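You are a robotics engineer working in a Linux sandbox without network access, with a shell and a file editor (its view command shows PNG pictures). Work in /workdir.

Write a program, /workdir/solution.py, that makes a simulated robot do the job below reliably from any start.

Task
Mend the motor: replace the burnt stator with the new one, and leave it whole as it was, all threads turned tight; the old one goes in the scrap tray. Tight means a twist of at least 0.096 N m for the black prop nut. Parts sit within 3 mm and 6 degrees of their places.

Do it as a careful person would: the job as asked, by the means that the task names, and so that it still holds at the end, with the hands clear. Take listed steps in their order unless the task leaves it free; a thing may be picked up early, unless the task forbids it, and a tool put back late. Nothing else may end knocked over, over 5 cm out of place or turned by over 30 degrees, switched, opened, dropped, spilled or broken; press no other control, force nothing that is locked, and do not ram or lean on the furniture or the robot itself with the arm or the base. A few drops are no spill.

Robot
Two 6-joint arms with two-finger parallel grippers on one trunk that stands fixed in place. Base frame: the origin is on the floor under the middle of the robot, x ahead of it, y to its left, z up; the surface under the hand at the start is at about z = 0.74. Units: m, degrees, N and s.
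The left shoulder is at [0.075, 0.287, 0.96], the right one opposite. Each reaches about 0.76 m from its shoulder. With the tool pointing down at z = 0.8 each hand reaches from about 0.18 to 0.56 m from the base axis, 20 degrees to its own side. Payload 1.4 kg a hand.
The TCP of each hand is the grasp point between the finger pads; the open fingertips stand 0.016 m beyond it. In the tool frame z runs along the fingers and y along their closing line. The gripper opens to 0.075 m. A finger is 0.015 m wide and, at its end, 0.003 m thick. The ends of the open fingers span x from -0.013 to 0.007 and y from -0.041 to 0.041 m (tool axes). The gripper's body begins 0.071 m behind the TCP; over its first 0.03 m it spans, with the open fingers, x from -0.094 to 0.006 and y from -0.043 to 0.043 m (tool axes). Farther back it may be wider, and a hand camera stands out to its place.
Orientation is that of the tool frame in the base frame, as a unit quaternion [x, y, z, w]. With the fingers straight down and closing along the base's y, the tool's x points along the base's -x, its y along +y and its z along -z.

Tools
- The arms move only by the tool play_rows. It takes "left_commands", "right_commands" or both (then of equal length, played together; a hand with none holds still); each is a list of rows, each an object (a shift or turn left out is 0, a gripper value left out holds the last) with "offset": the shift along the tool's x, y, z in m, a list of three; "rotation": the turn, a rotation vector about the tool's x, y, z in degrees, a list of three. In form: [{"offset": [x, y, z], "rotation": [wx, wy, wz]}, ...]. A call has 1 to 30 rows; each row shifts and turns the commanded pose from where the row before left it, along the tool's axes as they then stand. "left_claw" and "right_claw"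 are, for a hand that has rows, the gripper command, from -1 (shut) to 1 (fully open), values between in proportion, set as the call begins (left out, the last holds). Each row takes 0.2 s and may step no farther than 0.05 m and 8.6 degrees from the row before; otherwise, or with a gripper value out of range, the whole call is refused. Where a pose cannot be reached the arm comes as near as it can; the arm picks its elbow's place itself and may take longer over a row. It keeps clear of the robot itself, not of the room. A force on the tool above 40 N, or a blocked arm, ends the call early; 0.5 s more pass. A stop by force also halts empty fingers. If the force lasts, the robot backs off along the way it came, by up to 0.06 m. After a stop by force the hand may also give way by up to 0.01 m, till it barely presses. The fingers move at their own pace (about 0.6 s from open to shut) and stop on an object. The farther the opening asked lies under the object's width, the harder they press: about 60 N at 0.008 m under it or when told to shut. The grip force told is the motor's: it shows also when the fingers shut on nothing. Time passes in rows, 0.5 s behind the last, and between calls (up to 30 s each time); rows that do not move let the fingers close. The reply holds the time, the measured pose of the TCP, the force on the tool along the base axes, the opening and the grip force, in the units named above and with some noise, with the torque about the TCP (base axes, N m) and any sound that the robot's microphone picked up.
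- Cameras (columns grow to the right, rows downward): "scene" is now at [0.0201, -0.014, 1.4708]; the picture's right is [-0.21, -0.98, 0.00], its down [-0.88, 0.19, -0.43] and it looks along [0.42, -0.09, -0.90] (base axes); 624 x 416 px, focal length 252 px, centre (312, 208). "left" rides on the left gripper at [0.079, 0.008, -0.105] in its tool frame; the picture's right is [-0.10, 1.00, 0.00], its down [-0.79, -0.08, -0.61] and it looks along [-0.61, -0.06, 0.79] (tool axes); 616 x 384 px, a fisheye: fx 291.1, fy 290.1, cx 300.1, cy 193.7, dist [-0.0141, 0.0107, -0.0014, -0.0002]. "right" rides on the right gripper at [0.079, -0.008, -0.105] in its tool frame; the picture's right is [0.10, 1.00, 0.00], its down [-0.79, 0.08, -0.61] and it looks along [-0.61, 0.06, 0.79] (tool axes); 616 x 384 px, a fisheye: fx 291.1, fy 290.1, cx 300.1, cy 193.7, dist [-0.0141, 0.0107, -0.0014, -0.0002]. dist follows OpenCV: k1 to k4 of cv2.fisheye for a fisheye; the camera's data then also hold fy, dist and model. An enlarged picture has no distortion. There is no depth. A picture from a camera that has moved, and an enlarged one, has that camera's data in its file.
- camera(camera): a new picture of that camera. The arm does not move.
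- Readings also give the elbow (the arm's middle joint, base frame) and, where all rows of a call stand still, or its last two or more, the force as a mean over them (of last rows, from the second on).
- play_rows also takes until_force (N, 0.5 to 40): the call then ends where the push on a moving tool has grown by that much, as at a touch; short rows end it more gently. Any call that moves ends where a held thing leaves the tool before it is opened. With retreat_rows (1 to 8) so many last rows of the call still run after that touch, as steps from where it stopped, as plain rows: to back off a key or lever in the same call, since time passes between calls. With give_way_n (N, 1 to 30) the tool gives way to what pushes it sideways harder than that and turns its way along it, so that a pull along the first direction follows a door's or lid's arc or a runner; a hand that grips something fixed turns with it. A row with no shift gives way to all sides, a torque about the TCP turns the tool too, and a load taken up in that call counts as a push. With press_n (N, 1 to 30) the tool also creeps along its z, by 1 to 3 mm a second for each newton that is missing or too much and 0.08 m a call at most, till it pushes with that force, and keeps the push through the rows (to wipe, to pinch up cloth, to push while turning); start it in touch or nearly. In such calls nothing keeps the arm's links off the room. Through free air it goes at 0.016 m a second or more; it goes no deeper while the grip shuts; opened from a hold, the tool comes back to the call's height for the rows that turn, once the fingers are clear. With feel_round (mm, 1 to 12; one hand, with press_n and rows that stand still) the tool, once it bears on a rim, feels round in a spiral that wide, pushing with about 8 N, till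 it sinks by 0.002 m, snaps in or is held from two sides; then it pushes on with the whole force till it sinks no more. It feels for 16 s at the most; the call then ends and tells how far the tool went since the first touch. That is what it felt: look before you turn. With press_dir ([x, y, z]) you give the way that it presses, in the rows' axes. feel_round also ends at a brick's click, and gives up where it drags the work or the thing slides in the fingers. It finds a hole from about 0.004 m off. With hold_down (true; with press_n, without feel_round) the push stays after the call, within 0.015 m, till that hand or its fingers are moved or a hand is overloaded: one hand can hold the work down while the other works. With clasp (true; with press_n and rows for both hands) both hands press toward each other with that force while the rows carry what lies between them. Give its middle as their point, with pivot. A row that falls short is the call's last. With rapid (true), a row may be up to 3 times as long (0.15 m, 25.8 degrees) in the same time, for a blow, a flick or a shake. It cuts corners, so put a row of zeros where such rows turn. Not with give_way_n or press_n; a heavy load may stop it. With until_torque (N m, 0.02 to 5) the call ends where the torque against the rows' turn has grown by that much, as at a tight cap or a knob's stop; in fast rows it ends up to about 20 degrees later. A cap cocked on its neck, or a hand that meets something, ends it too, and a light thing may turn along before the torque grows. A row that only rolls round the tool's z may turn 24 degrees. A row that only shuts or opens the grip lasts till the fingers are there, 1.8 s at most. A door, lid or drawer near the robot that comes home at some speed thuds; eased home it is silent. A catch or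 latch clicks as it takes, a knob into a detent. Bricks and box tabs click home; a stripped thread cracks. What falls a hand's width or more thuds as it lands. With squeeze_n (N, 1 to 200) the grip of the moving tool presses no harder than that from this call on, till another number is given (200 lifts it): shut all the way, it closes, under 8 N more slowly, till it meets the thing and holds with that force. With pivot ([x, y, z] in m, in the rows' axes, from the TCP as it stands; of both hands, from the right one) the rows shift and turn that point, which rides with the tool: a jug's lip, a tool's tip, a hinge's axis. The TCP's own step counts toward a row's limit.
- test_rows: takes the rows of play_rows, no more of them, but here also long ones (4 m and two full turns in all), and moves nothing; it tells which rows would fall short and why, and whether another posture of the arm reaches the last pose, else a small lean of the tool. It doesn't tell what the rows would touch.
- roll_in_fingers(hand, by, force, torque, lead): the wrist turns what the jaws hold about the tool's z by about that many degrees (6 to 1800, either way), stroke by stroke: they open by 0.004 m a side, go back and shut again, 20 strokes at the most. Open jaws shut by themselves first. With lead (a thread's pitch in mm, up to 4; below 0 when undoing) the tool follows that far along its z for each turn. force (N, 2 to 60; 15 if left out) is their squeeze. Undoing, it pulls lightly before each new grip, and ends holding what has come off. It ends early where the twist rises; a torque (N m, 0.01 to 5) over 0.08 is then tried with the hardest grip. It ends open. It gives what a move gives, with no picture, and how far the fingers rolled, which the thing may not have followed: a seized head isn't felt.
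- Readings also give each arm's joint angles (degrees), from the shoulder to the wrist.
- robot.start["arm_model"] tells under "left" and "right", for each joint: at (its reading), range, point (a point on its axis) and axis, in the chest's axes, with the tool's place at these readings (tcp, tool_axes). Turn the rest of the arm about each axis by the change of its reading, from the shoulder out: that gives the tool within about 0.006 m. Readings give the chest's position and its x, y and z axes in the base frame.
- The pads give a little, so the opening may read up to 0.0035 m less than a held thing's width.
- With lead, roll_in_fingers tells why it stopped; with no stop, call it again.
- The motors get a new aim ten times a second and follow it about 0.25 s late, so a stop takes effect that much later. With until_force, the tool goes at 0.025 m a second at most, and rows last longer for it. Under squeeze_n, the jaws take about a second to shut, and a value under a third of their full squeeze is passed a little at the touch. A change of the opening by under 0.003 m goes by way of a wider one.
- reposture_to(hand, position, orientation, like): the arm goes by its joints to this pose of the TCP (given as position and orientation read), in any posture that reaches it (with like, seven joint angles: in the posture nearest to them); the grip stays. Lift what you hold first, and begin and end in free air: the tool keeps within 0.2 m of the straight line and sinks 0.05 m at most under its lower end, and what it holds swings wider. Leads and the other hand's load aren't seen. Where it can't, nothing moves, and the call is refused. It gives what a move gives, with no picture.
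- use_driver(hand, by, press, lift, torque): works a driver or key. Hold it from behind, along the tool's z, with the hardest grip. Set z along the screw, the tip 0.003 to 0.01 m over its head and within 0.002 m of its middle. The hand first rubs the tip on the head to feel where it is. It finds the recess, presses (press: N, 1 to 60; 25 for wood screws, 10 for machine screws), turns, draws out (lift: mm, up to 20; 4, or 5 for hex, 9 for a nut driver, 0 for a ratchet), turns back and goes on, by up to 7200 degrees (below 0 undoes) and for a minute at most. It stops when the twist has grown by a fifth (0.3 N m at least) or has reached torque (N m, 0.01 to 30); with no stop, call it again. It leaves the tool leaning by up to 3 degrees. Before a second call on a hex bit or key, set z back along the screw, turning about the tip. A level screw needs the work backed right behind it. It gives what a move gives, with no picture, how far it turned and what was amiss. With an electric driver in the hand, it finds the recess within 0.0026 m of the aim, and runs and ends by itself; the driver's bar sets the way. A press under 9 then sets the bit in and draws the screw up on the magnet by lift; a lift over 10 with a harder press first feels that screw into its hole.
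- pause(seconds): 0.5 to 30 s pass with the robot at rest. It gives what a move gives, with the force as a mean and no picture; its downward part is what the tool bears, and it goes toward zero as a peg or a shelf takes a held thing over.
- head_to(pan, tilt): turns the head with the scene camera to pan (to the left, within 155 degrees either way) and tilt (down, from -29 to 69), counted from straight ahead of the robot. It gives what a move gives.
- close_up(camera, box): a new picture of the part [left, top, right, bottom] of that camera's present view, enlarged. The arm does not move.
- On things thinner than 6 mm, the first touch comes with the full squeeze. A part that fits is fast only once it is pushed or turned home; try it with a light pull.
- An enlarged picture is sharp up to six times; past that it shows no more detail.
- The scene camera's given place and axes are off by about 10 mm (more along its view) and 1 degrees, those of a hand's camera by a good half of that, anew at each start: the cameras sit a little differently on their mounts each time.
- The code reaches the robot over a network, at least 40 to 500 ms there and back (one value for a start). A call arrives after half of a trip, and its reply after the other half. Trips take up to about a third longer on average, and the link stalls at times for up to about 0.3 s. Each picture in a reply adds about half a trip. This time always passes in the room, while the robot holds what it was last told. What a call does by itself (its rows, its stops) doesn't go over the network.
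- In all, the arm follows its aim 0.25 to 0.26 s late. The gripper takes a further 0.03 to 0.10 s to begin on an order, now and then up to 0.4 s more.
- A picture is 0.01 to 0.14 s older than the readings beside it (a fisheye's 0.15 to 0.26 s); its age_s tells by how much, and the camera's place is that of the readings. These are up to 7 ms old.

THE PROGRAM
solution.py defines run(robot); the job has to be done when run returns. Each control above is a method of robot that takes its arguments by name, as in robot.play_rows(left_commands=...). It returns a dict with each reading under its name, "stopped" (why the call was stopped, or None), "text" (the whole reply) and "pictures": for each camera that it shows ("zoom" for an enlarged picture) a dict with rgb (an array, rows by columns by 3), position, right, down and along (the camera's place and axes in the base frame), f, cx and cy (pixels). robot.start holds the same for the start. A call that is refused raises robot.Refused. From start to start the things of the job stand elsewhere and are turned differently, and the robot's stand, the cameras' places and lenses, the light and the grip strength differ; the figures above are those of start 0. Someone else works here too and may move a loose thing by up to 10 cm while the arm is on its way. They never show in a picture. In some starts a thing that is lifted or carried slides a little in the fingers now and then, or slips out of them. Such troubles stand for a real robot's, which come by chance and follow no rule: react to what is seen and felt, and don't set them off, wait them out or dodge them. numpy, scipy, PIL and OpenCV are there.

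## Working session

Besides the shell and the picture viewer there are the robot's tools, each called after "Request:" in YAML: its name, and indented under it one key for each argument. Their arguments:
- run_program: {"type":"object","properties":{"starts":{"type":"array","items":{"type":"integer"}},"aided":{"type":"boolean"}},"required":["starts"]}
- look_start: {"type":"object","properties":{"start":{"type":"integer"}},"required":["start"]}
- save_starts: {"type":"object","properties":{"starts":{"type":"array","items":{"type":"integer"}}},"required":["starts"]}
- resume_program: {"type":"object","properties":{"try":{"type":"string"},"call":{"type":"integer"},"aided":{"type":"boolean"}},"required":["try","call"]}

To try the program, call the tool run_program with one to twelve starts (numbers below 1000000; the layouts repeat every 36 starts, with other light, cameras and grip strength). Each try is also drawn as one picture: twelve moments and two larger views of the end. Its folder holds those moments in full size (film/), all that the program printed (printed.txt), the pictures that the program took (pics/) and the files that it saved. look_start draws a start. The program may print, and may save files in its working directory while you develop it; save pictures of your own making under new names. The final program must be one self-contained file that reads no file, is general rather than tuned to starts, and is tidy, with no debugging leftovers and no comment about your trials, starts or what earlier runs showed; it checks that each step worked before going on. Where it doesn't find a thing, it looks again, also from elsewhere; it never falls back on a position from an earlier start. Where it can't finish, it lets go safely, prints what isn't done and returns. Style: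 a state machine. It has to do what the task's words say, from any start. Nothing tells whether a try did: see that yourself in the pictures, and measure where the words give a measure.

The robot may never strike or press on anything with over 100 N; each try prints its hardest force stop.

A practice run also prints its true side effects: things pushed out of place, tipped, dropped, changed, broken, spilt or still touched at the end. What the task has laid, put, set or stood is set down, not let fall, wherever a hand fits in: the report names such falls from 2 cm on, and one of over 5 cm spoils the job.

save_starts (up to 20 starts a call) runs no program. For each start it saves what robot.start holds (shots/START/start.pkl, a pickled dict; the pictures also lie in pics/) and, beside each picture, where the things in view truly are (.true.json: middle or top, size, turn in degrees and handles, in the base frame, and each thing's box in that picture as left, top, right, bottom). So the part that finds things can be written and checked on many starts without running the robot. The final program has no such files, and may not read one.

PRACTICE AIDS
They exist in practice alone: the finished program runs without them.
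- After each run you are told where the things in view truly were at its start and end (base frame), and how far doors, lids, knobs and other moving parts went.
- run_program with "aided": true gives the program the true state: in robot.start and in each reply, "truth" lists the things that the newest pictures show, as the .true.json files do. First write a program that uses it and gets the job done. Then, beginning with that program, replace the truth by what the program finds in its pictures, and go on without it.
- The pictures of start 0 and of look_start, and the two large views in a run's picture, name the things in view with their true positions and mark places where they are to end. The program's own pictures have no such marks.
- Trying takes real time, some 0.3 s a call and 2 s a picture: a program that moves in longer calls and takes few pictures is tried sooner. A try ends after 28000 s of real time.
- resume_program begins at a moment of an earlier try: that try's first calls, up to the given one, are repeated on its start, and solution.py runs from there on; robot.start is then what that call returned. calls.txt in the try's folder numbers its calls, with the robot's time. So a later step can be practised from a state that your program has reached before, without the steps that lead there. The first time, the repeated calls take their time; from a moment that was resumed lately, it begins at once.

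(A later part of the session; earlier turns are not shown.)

View /tmp/m.png

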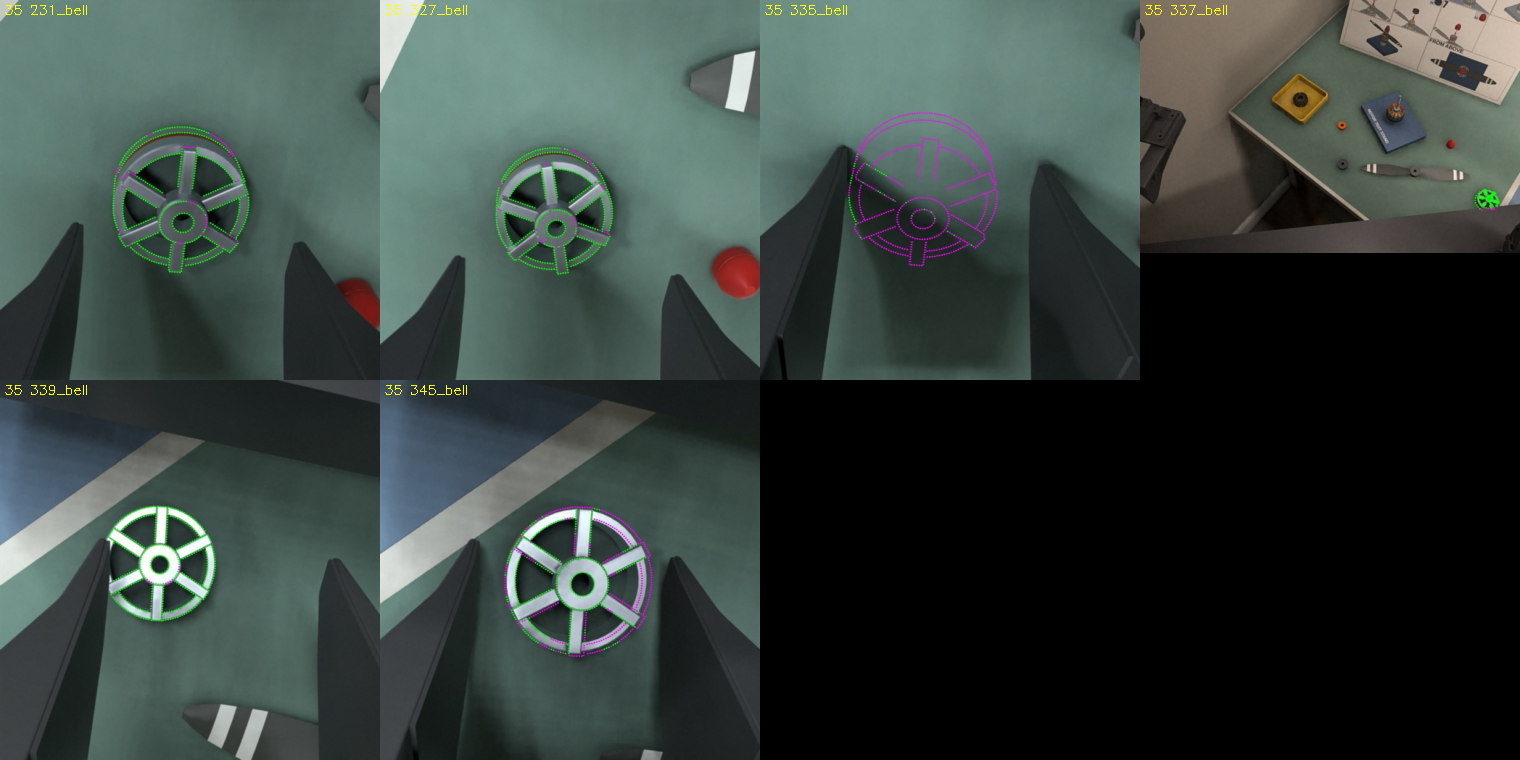

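```bash
cd /workdir && awk '/^\[325\] STATE choose/{p=1} p{print} /^\[358\] STATE choose/{exit}' runs/034_start35/log.txt | cut -c1-200; grep -E "recognise bell|MOVE bell|floor" runs/034_start35/log.txt | tail -70 | cut -c1-150
```

```text
[325] STATE choose new stator cpu 24
[325] MOVE bell right cost 0.01 lean -0 yaws [-15, 3] goal [ 0.4208 -0.1814  0.794 ] 18
[325] STATE pick_up bell cpu 24
 .326 r 14 {'right_claw': 0.512} t 552.3 p [ 307.6 -384.4  807.2] lag [-1.  -0.6  1. ] [-0.3  0.2  0.4] F [0.13, 0.05, 0.71] Tz 0.02 w 56.6 0.0 
[327] recognise bell q0.90 c0.57 [ 310.  -388.4  737.3] d [ 1.3 -4.6 -2.8] yaw -0.6 tilt 3.2
[328]       TRUTH motor bell [0.201, -0.345] [0.74, 0.762] yaw -173.0 tilt 0
 .328 r 7  t 555.2 p [ 309.5 -387.7  771.9] lag [-0.5  0.1  0.6] [-0.5  0.2  0.3] F [0.16, 0.39, 0.81] Tz 0.01 w 56.6 0.1 
 .329 r 8  t 557.4 p [ 308.1 -388.   748.1] lag [-1.9 -0.3  0.2] [-0.3  0.2  0.2] F [-0.27, 0.0, 0.87] Tz -0.01 w 56.6 0.0 
 .330 r 3  t 558.7 p [ 308.2 -387.8  746.9] lag [-1.8 -0.   1. ] [-0.3  0.3  0.2] F [-0.37, 0.44, 0.58] Tz 0.0 w 56.6 0.2 
 .331 r 3  t 559.9 p [ 308.  -387.5  744.4] lag [-2.   0.3  0.5] [-0.2  0.4  0.2] F [-1.01, 0.18, 4.36] Tz -0.01 w 56.6 0.0 
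 .332 r 3  t 561.1 p [ 308.  -387.2  744. ] lag [-2.   0.6  2.1] [-0.1  0.8  0.3] F [-0.77, 0.07, 9.28] Tz 0.02 w 56.6 0.1 
 .333 r 3  t 562.3 p [ 308.2 -387.9  744.7] lag [-1.8 -0.1  0.7] [-0.2  0.7  0.2] F [-0.06, 0.83, 4.88] Tz -0.02 w 56.6 0.1 
[333] floor 1.3
 .334 r 3  t 563.5 p [ 308.6 -388.1  745.5] lag [-1.4 -0.3 -1.5] [-0.2  0.7  0.1] F [0.42, -0.25, 0.01] Tz -0.01 w 56.6 0.1 
[335] recognise bell q0.07 c0.00 [ 309.1 -393.9  738.5] d [-0.9 -6.1  0. ] yaw -15.2 tilt 0.0
[335] TROUBLE the bell doesn't show where it was
[335] STATE recover bell cpu 25
[335] STATE survey bell cpu 25
 .336 r 14  t 567.7 p [ 241.9 -400.2 1006.6] lag [ 2.7  1.1 -0.9] [ 0.4 -0.2 -0.4] F [0.28, 0.41, -0.6] Tz -0.05 w 56.6 0.0 
[337] mat shares {'motor': 0.03, 'scrap': 0.05, 'spinn': 0.38, 'colla': 0.01, 'prope': 0.19, 'bell': 1.0, 'burnt': 0.0, 'prop ': 0.37}
[337] likely bell [ 0.2175 -0.34  ] 0 0.54
[337] recognise bell q0.95 c0.74 [ 217.  -341.7  739.1] d [-0.5 -1.7 -0.9] yaw 7.3 tilt 0.1
[337] STATE choose bell cpu 25
[337] MOVE bell right cost 4.94 lean -30 yaws [7, 120] goal [ 0.3825 -0.005   0.74  ] 120
[337] STATE pick_up bell cpu 26
 .338 r 17 {'right_claw': 0.512} t 572.5 p [ 214.8 -337.7  808.7] lag [-1.8  3.4  1.7] [ 0.4  0.4 -0.4] F [-0.25, 0.01, 0.3] Tz -0.01 w 56.6 0.1 
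[339] recognise bell q0.97 c0.58 [ 214.4 -354.   730. ] d [ -2.3 -12.7 -10. ] yaw 7.9 tilt 2.1
 .340 r 8  t 575.3 p [ 214.1 -350.8  766.5] lag [-0.3  2.7  1.4] [ 0.1  0.1 -0.7] F [-0.25, 0.52, 0.53] Tz 0.01 w 56.6 0.1 
 .341 r 9  t 577.7 p [ 212.9 -352.2  742.3] lag [-1.6  1.3  1.6] [ 0.1  0.2 -0.7] F [-0.4, 0.38, 0.77] Tz -0.03 w 56.6 0.0 
 .342 r 3  t 579.0 p [ 212.5 -352.2  741.3] lag [-1.9  1.2  2.6] [ 0.3  0.4 -0.6] F [1.29, 0.75, 3.83] Tz 0.03 w 56.6 0.1 
 .343 r 3  t 580.2 p [ 213.  -352.1  742. ] lag [-1.6  1.3  0.7] [ 0.2  0.3 -0.7] F [1.67, 0.85, 1.37] Tz 0.0 w 56.6 0.1 
[343] floor 4.8
 .344 r 3  t 581.4 p [ 213.6 -351.4  743.4] lag [-1.   2.  -0.9] [ 0.2 -0.  -0.5] F [1.11, -0.29, -0.92] Tz -0.01 w 56.6 0.0 
[345] recognise bell q0.52 c0.54 [ 214.8 -350.4  734.8] d [ 0.4  3.2 -0.1] yaw 9.4 tilt 0.3
[345] TROUBLE the bell doesn't show where it was
[345] STATE recover bell cpu 27
[345] STATE survey bell cpu 27
 .346 r 16  t 585.9 p [ 239.3 -403.7 1004.2] lag [ 0.1 -2.3 -3.3] [-0.4  0.2  0.6] F [-0.25, -0.07, -0.66] Tz 0.0 w 56.6 0.2 
[347] mat shares {'motor': 0.03, 'scrap': 0.05, 'spinn': 0.38, 'colla': 0.01, 'prope': 0.19, 'bell': 0.4, 'burnt': 0.0, 'prop ': 0.37}
[347] likely bell [ 0.2175 -0.34  ] 0 0.53
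[347] recognise bell q0.95 c0.72 [ 217.  -341.6  739.2] d [-0.5 -1.6 -0.8] yaw 7.4 tilt 0.1
[347] STATE choose bell cpu 27
[347] MOVE bell right cost 5.64 lean -30 yaws [7, 120] goal [ 0.3825 -0.005   0.74  ] 120
[347] STATE pick_up bell cpu 27
 .348 r 17 {'right_claw': 0.512} t 590.8 p [ 214.7 -338.   808.1] lag [-2.1  3.1  1.1] [ 0.1  0.  -0.6] F [-0.06, -0.1, 0.5] Tz -0.05 w 56.6 0.1 
[349] recognise bell q0.96 c0.58 [ 214.6 -354.2  730.2] d [ -2.2 -13.   -9.8] yaw 7.7 tilt 2.4
 .350 r 8  t 593.8 p [ 211.6 -352.9  767.1] lag [-2.9  0.7  1.8] [ 0.4  0.3 -0.8] F [-0.1, 0.39, 0.47] Tz -0.01 w 56.6 0.2 
 .351 r 3  t 595.0 p [ 213.  -352.5  766.7] lag [-3.3  1.7  1.5] [ 0.3  0.3 -0.6] F [-0.85, 0.39, 0.53] Tz -0.02 w 56.6 0.1 
 .352 r 9  t 597.5 p [ 214.9 -353.   741.7] lag [-1.4  1.2  0.8] [ 0.3  0.3 -0.6] F [-0.76, 0.12, 0.59] Tz -0.02 w 56.6 0.0 
 .353 r 3  t 598.7 p [ 214.7 -353.4  741.4] lag [-1.5  0.7  2.5] [ 0.3  0.5 -0.7] F [0.3, 0.84, 4.44] Tz 0.05 w 56.6 0.0 
 .354 r 3  t 599.9 p [ 214.9 -353.3  741.8] lag [-1.3  0.9  0.4] [ 0.3  0.4 -0.6] F [2.46, 0.74, 2.53] Tz 0.05 w 56.6 0.1 
[354] floor 4.5
 .355 r 3  t 601.1 p [ 215.6 -353.7  743.3] lag [-0.8  0.4 -1.1] [ 0.3 -0.  -0.8] F [0.59, -0.24, -0.94] Tz -0.03 w 56.6 0.1 
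[356] recognise bell q0.54 c0.55 [ 214.4 -351.3  734.6] d [-0.2  2.5 -0.1] yaw 9.3 tilt 0.4
[356] TROUBLE the bell doesn't show where it was
[356] STATE recover bell cpu 29
[356] STATE survey bell cpu 29
 .357 r 16  t 605.7 p [ 238.7 -403.1 1005.4] lag [-0.4 -1.7 -2.1] [-0.2  0.2  0.5] F [-0.16, 0.15, -0.67] Tz -0.01 w 56.6 0.1 
[358] mat shares {'motor': 0.03, 'scrap': 0.05, 'spinn': 0.38, 'colla': 0.01, 'prope': 0.19, 'bell': 0.4, 'burnt': 0.0, 'prop ': 0.37}
[358] likely bell [ 0.4625 -0.435 ] 0 0.53
[358] recognise bell q0.48 c0.32 [ 449.3 -423.7  731.5] d [-13.2  11.3  -8.5] yaw -0.6 tilt 0.1
[358] likely bell [ 0.2175 -0.34  ] 0 0.53
[358] recognise bell q0.95 c0.72 [ 217.  -341.6  739.3] d [-0.5 -1.6 -0.7] yaw 7.4 tilt 0.1
[358] STATE choose bell cpu 29
[440] floor 4.3
[442] recognise bell q0.50 c0.55 [ 214.9 -351.   734.5] d [ 0.7  3.6 -0. ] yaw 8.2 tilt 0.2
[444] recognise bell q0.45 c0.37 [ 452.  -422.4  731.9] d [-10.5  12.6  -8.1] yaw -9.8 tilt 0.3
[444] recognise bell q0.96 c0.72 [ 217.  -341.6  739.3] d [-0.5 -1.6 -0.7] yaw 7.4 tilt 0.1
[444] MOVE bell right cost 11.93 lean -30 yaws [7, 120] goal [ 0.3825 -0.005   0.74  ] 120
[446] recognise bell q0.98 c0.58 [ 214.2 -355.   730.2] d [ -2.6 -13.8  -9.8] yaw 7.9 tilt 2.3
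[451] floor 4.5
[453] recognise bell q0.48 c0.55 [ 214.5 -350.9  734.6] d [ 0.3  3.7 -0. ] yaw 8.4 tilt 0.1
[455] recognise bell q0.95 c0.73 [ 217.  -341.6  739.2] d [-0.5 -1.6 -0.8] yaw 7.4 tilt 0.1
[455] MOVE bell right cost 12.61 lean -30 yaws [7, 120] goal [ 0.3825 -0.005   0.74  ] 120
[457] recognise bell q0.97 c0.58 [ 214.7 -354.2  730.1] d [ -2.1 -12.9  -9.9] yaw 7.8 tilt 2.3
[464] floor 4.7
[466] recognise bell q0.57 c0.54 [ 214.6 -351.5  734.7] d [-0.1  2.3 -0.1] yaw 9.1 tilt 0.2
[468] recognise bell q0.95 c0.73 [ 216.9 -341.6  739.3] d [-0.6 -1.6 -0.7] yaw 6.6 tilt 0.0
[468] MOVE bell right cost 13.72 lean -30 yaws [7, 120] goal [ 0.3825 -0.005   0.74  ] 120
[470] recognise bell q0.98 c0.59 [ 214.5 -354.7  730. ] d [ -2.3 -13.4 -10. ] yaw 8.2 tilt 2.4
[475] floor 4.9
[477] recognise bell q0.53 c0.54 [ 215.  -350.3  735. ] d [0.6 3.9 0. ] yaw 8.6 tilt 0.3
[479] recognise bell q0.67 c0.89 [317.1  47.9 737.3] d [-10.4  -9.6  -2.7] yaw 7.6 tilt 0.2
[479] recognise bell q0.49 c0.35 [ 450.9 -422.6  731.7] d [-11.6  12.4  -8.3] yaw -19.9 tilt 0.3
[479] recognise bell q0.95 c0.72 [ 217.  -341.6  739.2] d [-0.5 -1.6 -0.8] yaw 7.4 tilt 0.1
[479] MOVE bell right cost 14.01 lean -30 yaws [7, 120] goal [ 0.3825 -0.005   0.74  ] 120
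[481] recognise bell q0.98 c0.58 [ 214.4 -354.8  730.1] d [ -2.4 -13.6  -9.9] yaw 8.0 tilt 2.3
[485] floor 4.7
[487] recognise bell q0.52 c0.54 [ 214.4 -350.9  734.7] d [ 0.1  3.5 -0.1] yaw 9.8 tilt 0.4
[489] recognise bell q0.49 c0.34 [ 450.6 -422.8  731.8] d [-11.9  12.2  -8.2] yaw -19.6 tilt 0.4
[489] recognise bell q0.65 c0.90 [317.1  47.9 737.4] d [-7.9 -9.6 -2.6] yaw 7.5 tilt 0.2
[489] recognise bell q0.95 c0.72 [ 217.1 -341.6  739.2] d [-0.4 -1.6 -0.8] yaw 8.1 tilt 0.3
[489] MOVE bell right cost 14.41 lean -30 yaws [8, 120] goal [ 0.3825 -0.005   0.74  ] 120
[491] recognise bell q0.97 c0.58 [ 214.6 -354.8  730.1] d [ -2.3 -13.5  -9.9] yaw 7.7 tilt 2.3
[495] floor 4.8
[497] recognise bell q0.55 c0.54 [ 214.5 -350.9  734.8] d [ 0.   3.4 -0.1] yaw 9.8 tilt 0.4
[499] recognise bell q0.95 c0.74 [ 217.  -341.6  739.2] d [-0.5 -1.6 -0.8] yaw 7.4 tilt 0.1
[499] MOVE bell right cost 15.41 lean -30 yaws [7, 120] goal [ 0.3825 -0.005   0.74  ] 120
[501] recognise bell q0.97 c0.58 [ 214.4 -355.1  730. ] d [ -2.4 -13.8 -10. ] yaw 7.7 tilt 2.5
[505] floor 4.7
[507] recognise bell q0.55 c0.54 [ 214.6 -350.8  734.7] d [ 0.3  3.8 -0.1] yaw 9.8 tilt 0.4
[509] recognise bell q0.47 c0.32 [ 449.3 -423.8  731.5] d [-13.2  11.2  -8.5] yaw -0.6 tilt 0.1
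[509] recognise bell q0.95 c0.73 [ 217.  -341.6  739.2] d [-0.5 -1.6 -0.8] yaw 7.4 tilt 0.1
[509] MOVE bell right cost 16.10 lean -30 yaws [7, 120] goal [ 0.3825 -0.005   0.74  ] 120
[511] recognise bell q0.98 c0.58 [ 214.8 -354.4  730. ] d [ -1.9 -13.1 -10. ] yaw 8.3 tilt 2.2
[516] floor 4.6
[518] recognise bell q0.56 c0.54 [ 214.7 -351.3  734.5] d [-0.1  2.6 -0.1] yaw 7.1 tilt 0.3
[520] recognise bell q0.95 c0.73 [ 217.  -341.7  739.1] d [-0.5 -1.7 -0.9] yaw 7.3 tilt 0.1
[520] MOVE bell right cost 16.83 lean -30 yaws [7, 120] goal [ 0.3825 -0.005   0.74  ] 120
[522] recognise bell q0.97 c0.58 [ 214.4 -354.9  730.1] d [ -2.4 -13.6  -9.9] yaw 7.5 tilt 2.3
[527] floor 4.6
[529] recognise bell q0.48 c0.55 [ 214.6 -351.5  734.7] d [ 0.3  2.9 -0. ] yaw 7.9 tilt 0.1
[531] recognise bell q0.49 c0.32 [ 449.2 -423.9  731.5] d [-13.3  11.1  -8.5] yaw -0.6 tilt 0.2
[531] recognise bell q0.96 c0.72 [ 217.  -341.6  739.2] d [-0.5 -1.6 -0.8] yaw 7.4 tilt 0.1
[531] MOVE bell right cost 17.45 lean -30 yaws [7, 120] goal [ 0.3825 -0.005   0.74  ] 120
[533] recognise bell q0.97 c0.58 [ 214.8 -354.4  730.1] d [ -2.  -13.1  -9.9] yaw 7.8 tilt 2.3
[537] floor 4.6
[539] recognise bell q0.54 c0.54 [ 214.4 -350.9  734.6] d [-0.4  3.  -0.1] yaw 9.4 tilt 0.3
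[541] recognise bell q0.95 c0.72 [ 217.  -341.6  739.2] d [-0.5 -1.6 -0.8] yaw 7.4 tilt 0.1
[541] MOVE bell right cost 18.23 lean -30 yaws [7, 120] goal [ 0.3825 -0.005   0.74  ] 120
[543] recognise bell q0.97 c0.59 [ 214.4 -355.3  729.9] d [ -2.4 -14.1 -10.1] yaw 8.3 tilt 2.2
[547] floor 4.8
[549] recognise bell q0.53 c0.54 [ 214.3 -350.5  734.6] d [-0.1  4.4 -0.1] yaw 9.9 tilt 0.3
[551] recognise bell q0.95 c0.72 [ 217.  -341.6  739.2] d [-0.5 -1.6 -0.8] yaw 7.4 tilt 0.1
[551] MOVE bell right cost 18.91 lean -30 yaws [7, 120] goal [ 0.3825 -0.005   0.74  ] 120
[553] recognise bell q0.97 c0.59 [ 214.9 -354.7  730.2] d [ -1.9 -13.5  -9.8] yaw 7.7 tilt 2.3
[557] floor 4.6
[559] recognise bell q0.55 c0.54 [ 214.4 -351.4  734.7] d [-0.5  2.9 -0.1] yaw 9.1 tilt 0.2
[561] recognise bell q0.48 c0.32 [ 449.5 -423.6  731.6] d [-13.   11.4  -8.4] yaw -1.1 tilt 0.1
[561] recognise bell q0.95 c0.72 [ 217.  -341.6  739.2] d [-0.5 -1.6 -0.8] yaw 7.4 tilt 0.1
[561] MOVE bell right cost 19.62 lean -30 yaws [7, 120] goal [ 0.3825 -0.005   0.74  ] 120
[563] recognise bell q0.97 c0.58 [ 214.3 -354.6  730.3] d [ -2.5 -13.3  -9.7] yaw 7.7 tilt 2.2
[568] floor 4.5
[570] recognise bell q0.55 c0.54 [ 214.5 -350.9  734.7] d [ 0.2  3.3 -0. ] yaw 9.5 tilt 0.4
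```

```bash
cd /workdir/dev && cat src/f_job.py
```

```text
# ---------------------------------------------------------------- the job

# The nut is run down with a light squeeze, under which the fingers slip once it is snug. It counts as
# tight from 0.096 N m, and is turned to well over that, as the joints' friction shows in the reading.
RUNNING_SQUEEZE = 30
SNUG_TORQUE, TIGHT_TORQUE, FULL_TORQUE = 0.11, 0.17, 0.26
MOST_STROKES = round(1.6 * THREAD_LENGTH / THREAD_PITCH * 360 / STROKE)
FEELING_STEPS = 0.0014 * np.array([(0, 0), (0, 0), (1, 0), (-1, 0), (0, 1), (0, -1)])
MOST_TROUBLES = 20


class Job:
    """The state machine. Each state is a method that returns the next one, or None at the end."""

    def __init__(self, robot):
        self.robot, self.bench = robot, Bench()
        readings = dict(robot.start)
        self.arms = [Arm(robot, readings, side) for side in ("right", "left")]
        self.head = View(robot.start["pictures"]["scene"])
        self.move, self.troubles = NO_MOVE, 0
        self.tight = False

    def run(self):
        state = self.survey
        state = getattr(self, getattr(self, "dev_state", "survey"))  #DEV
        while state:
            log("STATE", state.__name__, self.move.thing and self.move.thing.name, "cpu %.0f" % time.process_time())  #DEV
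            dev_keep(self, state)  #DEV
            try:
                state = state()
            except (Trouble, self.robot.Refused) as trouble:
                print(f"{state.__name__}: {trouble}")
                log("TROUBLE", trouble)  #DEV
                self.troubles += 1
                if self.troubles >= DEV_TROUBLES: return  #DEV
                state = self.recover if self.troubles < MOST_TROUBLES else self.give_up

    @property
    def main(self):
        """The arm that works on the motor."""
        return min(self.arms, key=lambda arm: distance(arm.shoulder, self.bench.stand.frame))

    @property
    def carrier(self):
        return next((arm for arm in self.arms if arm.held), None)

    @property
    def missing(self):
        held = [arm.held for arm in self.arms]
        return [thing for thing in self.bench.things if not thing.known and thing not in held]

    # ---- looking

    def head_view(self):
        """An enlarged view of the table from the head, with the arms out of the way."""
        for arm in self.arms:
            arm.withdraw()
        corners = self.head.pixels(carried(inverse(self.head.camera), box((180, 800), (-400, 350), (1000 * TABLE,))))
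        part = np.clip([corners.min(axis=0), corners.max(axis=0)], 0, self.head.size).astype(int).ravel().tolist()
        view = View(self.robot.close_up(camera="scene", box=part)["pictures"]["zoom"])
        for arm in self.arms:
            view.hide(arm.read, [np.vstack([PALM, *both_fingers(FINGER, OPENING)]), WRIST, *BODY_ROOM], 20)
        return view

    def search(self, view, things):
        """Look in a view for things whose place isn't known: on the mat, then in the tray and on the stand."""
        bench, hands = self.bench, view.hidden
        for thing, ground in itertools.product(things, (None, bench.tray, bench.stand)):
            if thing.known or ground and not (ground.known and thing.is_round):
                continue
            view.hidden = hands.copy()
            for other in bench.known:
                if other is not ground and thing is not bench.stand:
                    view.hide(other.frame, other.bodies)
            guesses, reach = (bench.spots_on(ground), 0.03) if ground else (likely_places(view, thing), 0.012)
            frame = find(view, thing, guesses, reach, 0.4 if thing is bench.stand else 0.78)
            if frame is not None:
                bench.found(thing, frame)

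    def lookout(self, arm, swing=0, lean=None):
        """A tool pose high over the table from which the hand's camera faces the stand, or turns from it."""
        way = (self.bench.stand.frame - arm.shoulder)[:2, 3]
        short = max(np.linalg.norm(way) - 0.34, 0.11)
        lean = np.degrees(np.arctan2(short + 0.08, 0.27)) - 37 if lean is None else lean
        return pose((*(self.bench.stand.frame[:2, 3] - short * unit(way)), TABLE + 0.2),
                    tool_axes(np.degrees(np.arctan2(way[1], way[0])) + swing, lean))

    def bring_out(self, arm):
        """Make room for an arm, and at its first use learn where its fingers truly are."""
        for other in self.arms:
            if other is not arm:
                other.withdraw()
        if arm.calibrated:
            return
        for swing in np.roll((0, 30, -30), self.troubles):
            arm.travel(self.lookout(arm, swing), opening=OPENING)
            arm.green = arm.look(self.bench.stand.frame[:3, 3], 0.2).green
            if arm.find_fingers():
                self.sight(arm, 0.07)
                arm.calibrated = True
                return
        raise Trouble(f"the {arm.side} fingers don't show clearly in their camera")

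    def sight(self, arm, reach=0.02):
        """Learn where the tool truly is from how the stand shows in its camera."""
        stand = self.bench.stand
        view = arm.look(carried(stand.frame, 0.05 * UP), 0.085)
        frame, share = locate_stand(view, self.bench.pieces_above(stand), stand.frame, reach)
        log("sight q%.2f" % share, "moved", ((stand.frame @ inverse(frame) @ arm.tool - arm.tool)[:3, 3] * 1000).round(1), "turn %.1f" % angle(frame, stand.frame), "twist %.1f" % angle(pose(axes=arm.twist), np.eye(4))); show(view, "sight"); dev_case(view, "sight", [stand.frame], reach, [(t.name, t.frame) for t in self.bench.stack], frame)  #DEV
        if share < (0.72 if stand.doubts < 2 else 0.58) or angle(frame, stand.frame) > (7 if arm.calibrated else 15):
            stand.known, stand.doubts = False, stand.doubts + 1
            raise Trouble("the motor stand doesn't show where it was")
        if share >= 0.72:
            stand.doubts = 0
        arm.learn(stand.frame @ inverse(frame) @ arm.tool)
        view.camera = arm.camera
        return view

    def see(self, arm, thing, slack=FREE):
        """Bring a thing's frame up to date with the hand's camera."""
        bench = self.bench
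        if thing in bench.stack:
            view = self.sight(arm)
            view.hide(thing.frame, [piece.body for piece in bench.pieces_above(thing)], 2)
            frame, _ = recognise(view, thing, thing.turns(thing.frame), 0.003, ON_SHAFT)
        else:
            view = arm.look(thing.middle(thing.frame), min(thing.size[0] * 0.7, 0.06) + 0.022)
            if thing is not bench.tray and bench.in_tray(thing.frame):
                view.peep(bench.tray.frame, TRAY_MOUTH)
            if slack is FREE:
                frame = recognise_lie(view, thing, thing.ground(thing.frame), 0.0225)
            else:
                frame, _ = recognise(view, thing, thing.turns(thing.frame) if thing.is_round else [thing.frame], 0.006, slack)
            thing.known = frame is not None
        if frame is None:
            thing.doubts += 1
            raise Trouble(f"the {thing.name} doesn't show where it was")
        surprise = tilt(inverse(thing.frame) @ thing.rested(frame))
        thing.frame, thing.doubts, thing.fallen = thing.rested(frame), 0, tip_of(frame) > 0
        if thing in bench.stack:
            thing.frame[:2, 3] = bench.stand.frame[:2, 3]
        if surprise > 20:
            raise Trouble(f"the {thing.name} doesn't lie the way it seemed to")

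    def check_grip(self, arm, just_taken=False):
        """Learn how the held thing sits in the fingers, where it may have slid; True if it shows there."""
        thing = arm.held
        view = arm.look(thing.middle(arm.load), 0.04, with_load=True)
        frame, share = recognise(view, thing, [arm.load], 0.005, STANDING, 0.55)
        if frame is None or distance(frame, arm.load) > (0.0025 if just_taken else 0.0008):
            log("SLID")  #DEV
            guesses = [turned(arm.tool @ PAD, tip, "y") @ inverse(arm.hold @ PAD) for tip in (0, 12, -12, 24, -24)]
            slid, slid_share = recognise(view, thing, guesses, 0.008, SLID)
            frame = slid if slid_share > share + 0.03 else frame
        if frame is not None:
            arm.hold = inverse(frame) @ arm.tool
        log("hold", ((arm.hold @ PAD)[:3, 3] * 1000).round(1), Rotation.from_matrix(arm.hold[:3, :3] @ DOWN).as_euler("ZYX", True).round(1))  #DEV
        return frame is not None

    def check_stack(self, arm):
        """Make sure that the parts on the shaft sit well, and that work above the propeller hasn't turned it."""
        bench = self.bench
        if bench.propeller in bench.stack[:-1]:
            self.see(arm, bench.propeller)
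            log("standoff prop yaw %.1f" % heading(inverse(bench.stand.frame) @ bench.propeller.frame))  #DEV
        for part in bench.stack:
            if not bench.sits_well(part):
                raise Trouble(f"the {part.name} doesn't sit as it should")

    def check_bare(self, arm, goal):
        """Make sure that nothing lies where the held thing is to go."""
        view = arm.look(goal[:3, 3], arm.held.size[0] / 2 + 0.02)
        pixels = view.pixels(carried(inverse(view.camera) @ arm.held.ground(goal), arm.held.points * (1, 1, 0)))
        pixels = pixels[view.shows(pixels) & (sample(view.hidden, pixels) == 0)]
        log("bare", len(pixels), (sample(view.map("mat"), pixels) < 0.5).sum())  #DEV
        if (sample(view.map("mat"), pixels) < 0.5).sum() > 0.15 * len(pixels):
            raise Trouble(f"the place meant for the {arm.held.name} isn't bare")

    # ---- steps that several states share

    def begin(self, move, thing):
        if move.cost > MOST_COST:
            raise Trouble(f"no way was found to move the {thing.name}")
        self.move = move
        log("MOVE", thing.name, move.arm.side, "cost %.2f" % move.cost, "lean %.0f" % lean_of(thing.frame @ move.hold) + (" tip %.0f>%.0f" % (tilt(thing.frame), tilt(move.goal)) if tilt(thing.frame) + tilt(move.goal) > 1 else ""), "yaws", [round(heading(turned(f @ move.hold, 180))) for f in (thing.frame, move.goal) if f is not None], "goal", move.goal[:3, 3], round(heading(move.goal)))  #DEV
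        self.bring_out(move.arm)

    def reach_for(self):
        """Bring the open fingers round the thing of the present move, looking again on the way down."""
        _, arm, thing, hold, _ = self.move
        height, on_motor = thing.height(thing.frame), thing in self.bench.stack

        def clearance():
            return arm.tips - thing.ground(thing.frame)[2, 3]

        arm.travel(raised(thing.frame @ hold, height + (0.02 if on_motor else 0.035)), opening=thing.width + PLAY)
        self.see(arm, thing)
        arm.settle(raised(thing.frame @ hold, height + 0.003), 0.003, 0.004)
        if on_motor:
            arm.settle(raised(thing.frame @ hold, 0.001), 0.003, 0.004)
        elif arm.probe(-clearance() - 0.012, 3, 0.002, clearance() - 0.005):
            log("floor %.1f" % (1000 * clearance()))  #DEV
            if clearance() > 0.007:
                raise Trouble(f"the fingers met something on their way down beside the {thing.name}")
            thing.frame = raised(thing.frame, clearance())
            arm.rise(0.003, rest=2)
        else:
            raise Trouble(f"the table wasn't felt beside the {thing.name}")
        self.see(arm, thing, STANDING)
        arm.settle(thing.frame @ hold)

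    def strokes(self, way, squeeze):
        """Turn the nut off the thread if way is 1, onto it if way is -1; yields after each stroke, still gripping."""
        _, arm, nut, hold, _ = self.move
        lead = way * THREAD_PITCH * STROKE / 360
        press = 0.001 * min(way, 0)

        def grip(side):
            return turned(nut.frame, side * way * STROKE / 2) @ hold

        def swing_to(aim):
            arm.drive([aim], rest=2, wait=2 * arm.shut, opening=nut.width + PLAY, rapid=True)

        self.reach_for()
        for count in range(MOST_STROKES):
            if count % 6 == 0 or distance(arm.aim, arm.read) > 0.005:
                course = []
                for side in (1, 0, -1):
                    swing_to(arm.as_read(grip(side)))
                    self.see(arm, nut)
                    course.insert(0, arm.as_read(grip(side)))
            else:
                swing_to(start)
            arm.settle(grip(-1), 0.0015, 0.002)
            start = raised(arm.aim, lead)
            arm.shut_on(nut, squeeze)
            climb = arm.read[2, 3] - course[0][2, 3] + press
            arm.drive([raised(arm.aim, press), raised(course[1], climb + lead / 2), raised(course[2], climb + lead)], rest=2)
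            nut.frame = raised(nut.frame, lead)
            yield

    def twist_home(self, arm, nut):
        """Turn the snug nut on in small steps with the hardest grip; returns the twist at which it stood."""
        arm.let_go()
        arm.drive([swung(arm.aim, rot("z", 45))])
        arm.shut_on(nut)
        twists = []
        while len(twists) < 15 and max(twists, default=0) < FULL_TORQUE:
            arm.drive([swung(arm.aim, rot("z", -3))], rest=2)
            twists.append(arm.torque)
        arm.let_go()
        log("twists", twists)  #DEV
        return max(twists[-2:])

    def lift_off(self, arm, thing, pull, free):
        """Pull lightly at the gripped top part of the motor, and lift it off if it comes; True if it did."""
        hold = inverse(thing.frame) @ arm.tool
        if arm.probe(0.003, pull, 0.0012, 0.002, free=free):
            return False
        self.bench.stack.pop()
        thing.frame = arm.tool @ inverse(hold)
        arm.take(thing)
        self.leave_shaft(arm)
        self.check_grip(arm, just_taken=True)
        return True

    def leave_shaft(self, arm):
        arm.rise(max(TABLE + SHAFT_TOP + 0.012 - arm.load[2, 3], 0), step=0.006, opening=0, squeeze_n=FULL_SQUEEZE)

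    # ---- states

    def survey(self):
        """Look from the head whether the things are still in their places, and find those that aren't."""
        bench = self.bench
        view = self.head_view()
        for thing in bench.known:
            limit = 0.12 if thing in (bench.stand, bench.tray) else 0.7
            borne = thing in bench.stack or thing is bench.burnt and bench.scrapped
            thing.known = borne or coloured(view, thing, thing.frame, "mat", 0.5) < limit
        log("mat shares", {t.name[:5]: round(float(coloured(view, t, t.frame, "mat", 0.5)), 2) for t in bench.things if t not in bench.stack})  #DEV
        self.search(view, [thing for thing in self.missing if thing.doubts % 3 < 2])
        if not bench.stand.known:
            self.robot.head_to(pan=(20, -35, -10)[self.troubles % 3], tilt=62)
            self.head = View(self.robot.camera(camera="scene")["pictures"]["scene"])
            raise Trouble("the motor stand wasn't found")
        bench.chart(view)
        return self.look_around if self.missing else self.choose

    def look_around(self):
        """Look with the hands' cameras for what is still missing."""
        for arm in [self.carrier] if self.carrier else sorted(self.arms, key=lambda arm: arm is not self.main):
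            self.bring_out(arm)
            for swing, lean in ((0, -15), (50, 5), (0, 15), (-50, 5)):
                arm.travel(self.lookout(arm, swing, lean), opening=0)
                self.search(arm.look(carried(arm.camera, UP), 1), self.missing)
                if not self.missing:
                    return self.set_aside if arm.held else self.choose
        if self.carrier:
            return self.set_aside
        raise Trouble(f"the {self.missing[0].name} wasn't found")

    def choose(self):
        """Plan the next move from how the things now stand."""
        bench, main = self.bench, self.main
        self.bring_out(main)
        top = bench.stack[-1] if bench.stack else None
        stripping = bench.burnt in bench.stack or not all(map(bench.sits_well, bench.stack))
        if top is bench.nut and (stripping or not self.tight):
            self.tight = False
            self.begin(bench.plan_strokes(main), top)
            return self.loosen if stripping else self.tighten
        if stripping and top is not bench.burnt:
            thing, move = top, bench.plan_aside(main, top)
        elif not bench.scrapped:
            thing = bench.burnt
            move = bench.plan(thing, bench.tray_places(), [main] if stripping else self.arms, self.arms)
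        elif bench.stack != bench.mended:
            thing = bench.mended[len(bench.stack)]
            move = bench.plan(thing, bench.seats(thing), self.arms, [main])
        else:
            return self.check
        if tip_of(thing.frame):
            move = bench.plan(thing, bench.righting_places(thing, main), self.arms, self.arms)
        ready = move.arm and move.arm.calibrated
        self.begin(move, thing)
        return self.pick_up if ready else self.choose

    def pick_up(self):
        """Take a thing off the shaft or off the table."""
        _, arm, thing, _, goal = self.move
        self.reach_for()
        free = arm.push
        arm.shut_on(thing)
        if thing not in self.bench.stack:
            arm.take(thing)
            arm.rise(0.025, step=0.01)
            self.check_grip(arm, just_taken=True)
        elif not self.lift_off(arm, thing, 9 if thing is self.bench.spinner else 6.5, free):
            raise Trouble(f"the {thing.name} doesn't come off")
        return self.put_on if self.bench.on_shaft(goal) else self.lay_down

    def set_aside(self):
        """Choose a place on the mat for the held thing."""
        arm = self.carrier
        self.begin(self.bench.plan_aside(arm, arm.held), arm.held)
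        return self.lay_down

    def lay_down(self):
        """Set the held thing down on the mat or in the tray."""
        _, arm, thing, _, goal = self.move
        tray = self.bench.tray
        arm.travel(raised(goal, 0.07) @ arm.hold)
        if tray.known and self.bench.in_tray(goal):
            within = inverse(tray.frame) @ goal
            self.see(arm, tray)
            goal = tray.frame @ within
        else:
            self.check_bare(arm, goal)
        sure = self.check_grip(arm)
        arm.drive([arm.as_read(raised(goal, 0.03) @ arm.hold)], step=0.015)
        if not arm.probe(-0.05, 3, 0.002, 0.023 if sure else 0):
            raise Trouble(f"nothing was felt under the {thing.name}")
        log("floor %.1f" % (1000 * (arm.load - goal)[2, 3]))  #DEV
        arm.let_go()
        arm.rise(thing.height(thing.frame) + 0.015, step=0.01)
        self.see(arm, thing)
        return self.survey

    def put_on(self):
        """Thread the held part onto the shaft and seat it."""
        _, arm, part, _, seat = self.move
        bench = self.bench
        arm.travel(raised(seat, SHAFT_TOP + 0.014 - part.seat) @ arm.hold)
        for gate in part.gates:
            for step in FEELING_STEPS:
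                entry = pose(levelled(arm.tool)[:3, :2] @ step) @ raised(seat, gate - part.seat)
                self.sight(arm)
                arm.settle(raised(entry, 0.008) @ arm.hold, 0.002, 0.003)
                if not self.check_grip(arm):
                    raise Trouble(f"the {part.name} doesn't sit in the fingers as it was taken")
                self.sight(arm)
                arm.settle(raised(entry, 0.003) @ arm.hold, 0.0006, 0.002)
                dev_truth()  #DEV
                if not arm.probe((entry - arm.load)[2, 3] - 0.0035, 3, 0.0012, over=entry @ arm.hold):
                    break
                log("MISS")  #DEV
                arm.rise(0.011, step=0.005)
            else:
                raise Trouble(f"the {part.name} doesn't go onto the shaft")
        rest = raised(seat, THREAD_LENGTH if part is bench.nut else 0)
        way = (arm.load - rest)[2, 3]
        arm.snapped = False
        arm.probe(-way - 0.006, 12 if part is bench.spinner else 4, lead=way - 0.002)
        log("seat %.1f" % (1000 * (arm.load - rest)[2, 3]))  #DEV
        short = (arm.load - rest)[2, 3]
        if short > 0.004:
            raise Trouble(f"the {part.name} stopped {short * 1000:.1f} mm above its seat")
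        if part is bench.nut and short < -0.0045:
            part.fallen = True
            raise Trouble("the nut slid past the start of its thread, and may be upside down")
        if part is bench.spinner and not arm.snapped:
            raise Trouble("the spinner wasn't heard to snap on")
        arm.let_go()
        part.frame = rest
        bench.stack.append(part)
        arm.rise(part.size[2] + 0.015, step=0.01)
        self.see(arm, part)
        log("standoff %.1f" % (1000 * bench.standoff(part)), "yaw %.1f" % heading(inverse(bench.seat(part)) @ part.frame))  #DEV
        self.check_stack(arm)
        return self.survey

    def loosen(self):
        """Turn the nut off its thread, and keep hold of it once a light pull lifts it."""
        _, arm, nut, _, _ = self.move
        free = arm.push
        for _ in self.strokes(1, FULL_SQUEEZE):
            if self.bench.standoff(nut) > THREAD_LENGTH - 0.0001 and self.lift_off(arm, nut, 5, free):
                return self.set_aside
        raise Trouble("the nut doesn't come off its thread")

    def tighten(self):
        """Run the nut down till it is snug, twist it home, and see that it stands on its seat."""
        _, arm, nut, _, _ = self.move
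        for _ in self.strokes(-1, RUNNING_SQUEEZE):
            if arm.torque > SNUG_TORQUE and self.twist_home(arm, nut) > TIGHT_TORQUE:
                self.see(arm, nut)
                if self.bench.standoff(nut) > 0.001:
                    raise Trouble(f"the nut binds {self.bench.standoff(nut) * 1000:.1f} mm above its seat")
                self.tight = True
                arm.rise(nut.size[2] + 0.015, step=0.01)
                self.check_stack(arm)
                return self.survey
        raise Trouble("the nut doesn't get tight")

    def check(self):
        """Look the finished work over: the whole motor from the hand, the scrap tray from the head."""
        bench, arm = self.bench, self.main
        arm.travel(self.lookout(arm), opening=OPENING)
        self.see(arm, bench.spinner)
        self.check_stack(arm)
        frame, _ = recognise(self.head_view(), bench.burnt, bench.burnt.turns(bench.burnt.frame), 0.02, FREE, 0.5)
        if frame is None:
            bench.burnt.known = False
            raise Trouble("the burnt stator doesn't show in the scrap tray")
        print("The motor is mended, and the burnt stator lies in the scrap tray.")

    def recover(self):
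        """After a trouble, get the hand free of the work and look again."""
        bench, arm, thing = self.bench, self.carrier, self.move.thing
        if self.move.arm:
            self.move.arm.shunned.append(self.move.arm.tool)
        if arm:
            if bench.on_shaft(arm.load):
                self.leave_shaft(arm)
            else:
                bench.shunned.append(self.move.goal)
            return self.look_around if self.missing else self.set_aside
        for arm in self.arms:
            if arm.shut:
                arm.let_go()
        if bench.stand.known and thing in self.missing and bench.on_shaft(thing.frame) and not thing.doubts:
            return self.look_at_shaft
        return self.survey

    def look_at_shaft(self):
        """See whether a part that was lost over the shaft has come to rest on it."""
        bench, (_, arm, part, _, _) = self.bench, self.move
        part.frame = raised(bench.seat(part), THREAD_LENGTH if part is bench.nut else 0)
        arm.travel(self.lookout(arm), opening=OPENING)
        bench.stack.append(part)
        try:
            self.see(arm, part)
        except Trouble:
            bench.stack.pop()
            raise
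        part.known = True
        return self.survey

    def give_up(self):
        """Set down what is held, draw the hands back, and tell what isn't done."""
        bench, arm = self.bench, self.carrier
        if arm:
            with contextlib.suppress(Trouble, self.robot.Refused):
                if bench.on_shaft(arm.load):
                    self.leave_shaft(arm)
                self.set_aside()
                arm.travel(raised(self.move.goal, 0.03) @ arm.hold)
            with contextlib.suppress(Trouble, self.robot.Refused):
                arm.probe(TABLE - 0.02 - arm.tips, 3, 0.002)
        for arm in self.arms:
            with contextlib.suppress(Trouble, self.robot.Refused):
                if arm.shut:
                    arm.let_go()
                arm.withdraw()
        for part in bench.mended:
            if part not in bench.stack:
                print(f"Not done: the {part.name} is not on the motor.")
        if bench.nut in bench.stack and bench.burnt not in bench.stack and not self.tight:
            print("Not done: the prop nut is not tight.")
        if not bench.scrapped:
            print("Not done: the burnt stator is not in the scrap tray.")
        print("The job was given up before its last check was passed.")


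def run(robot):
    robot = Spy(robot)  #DEV
    if robot.start["t"] > 0: return dev_resume(robot)  #DEV
    Job(robot).run()
```

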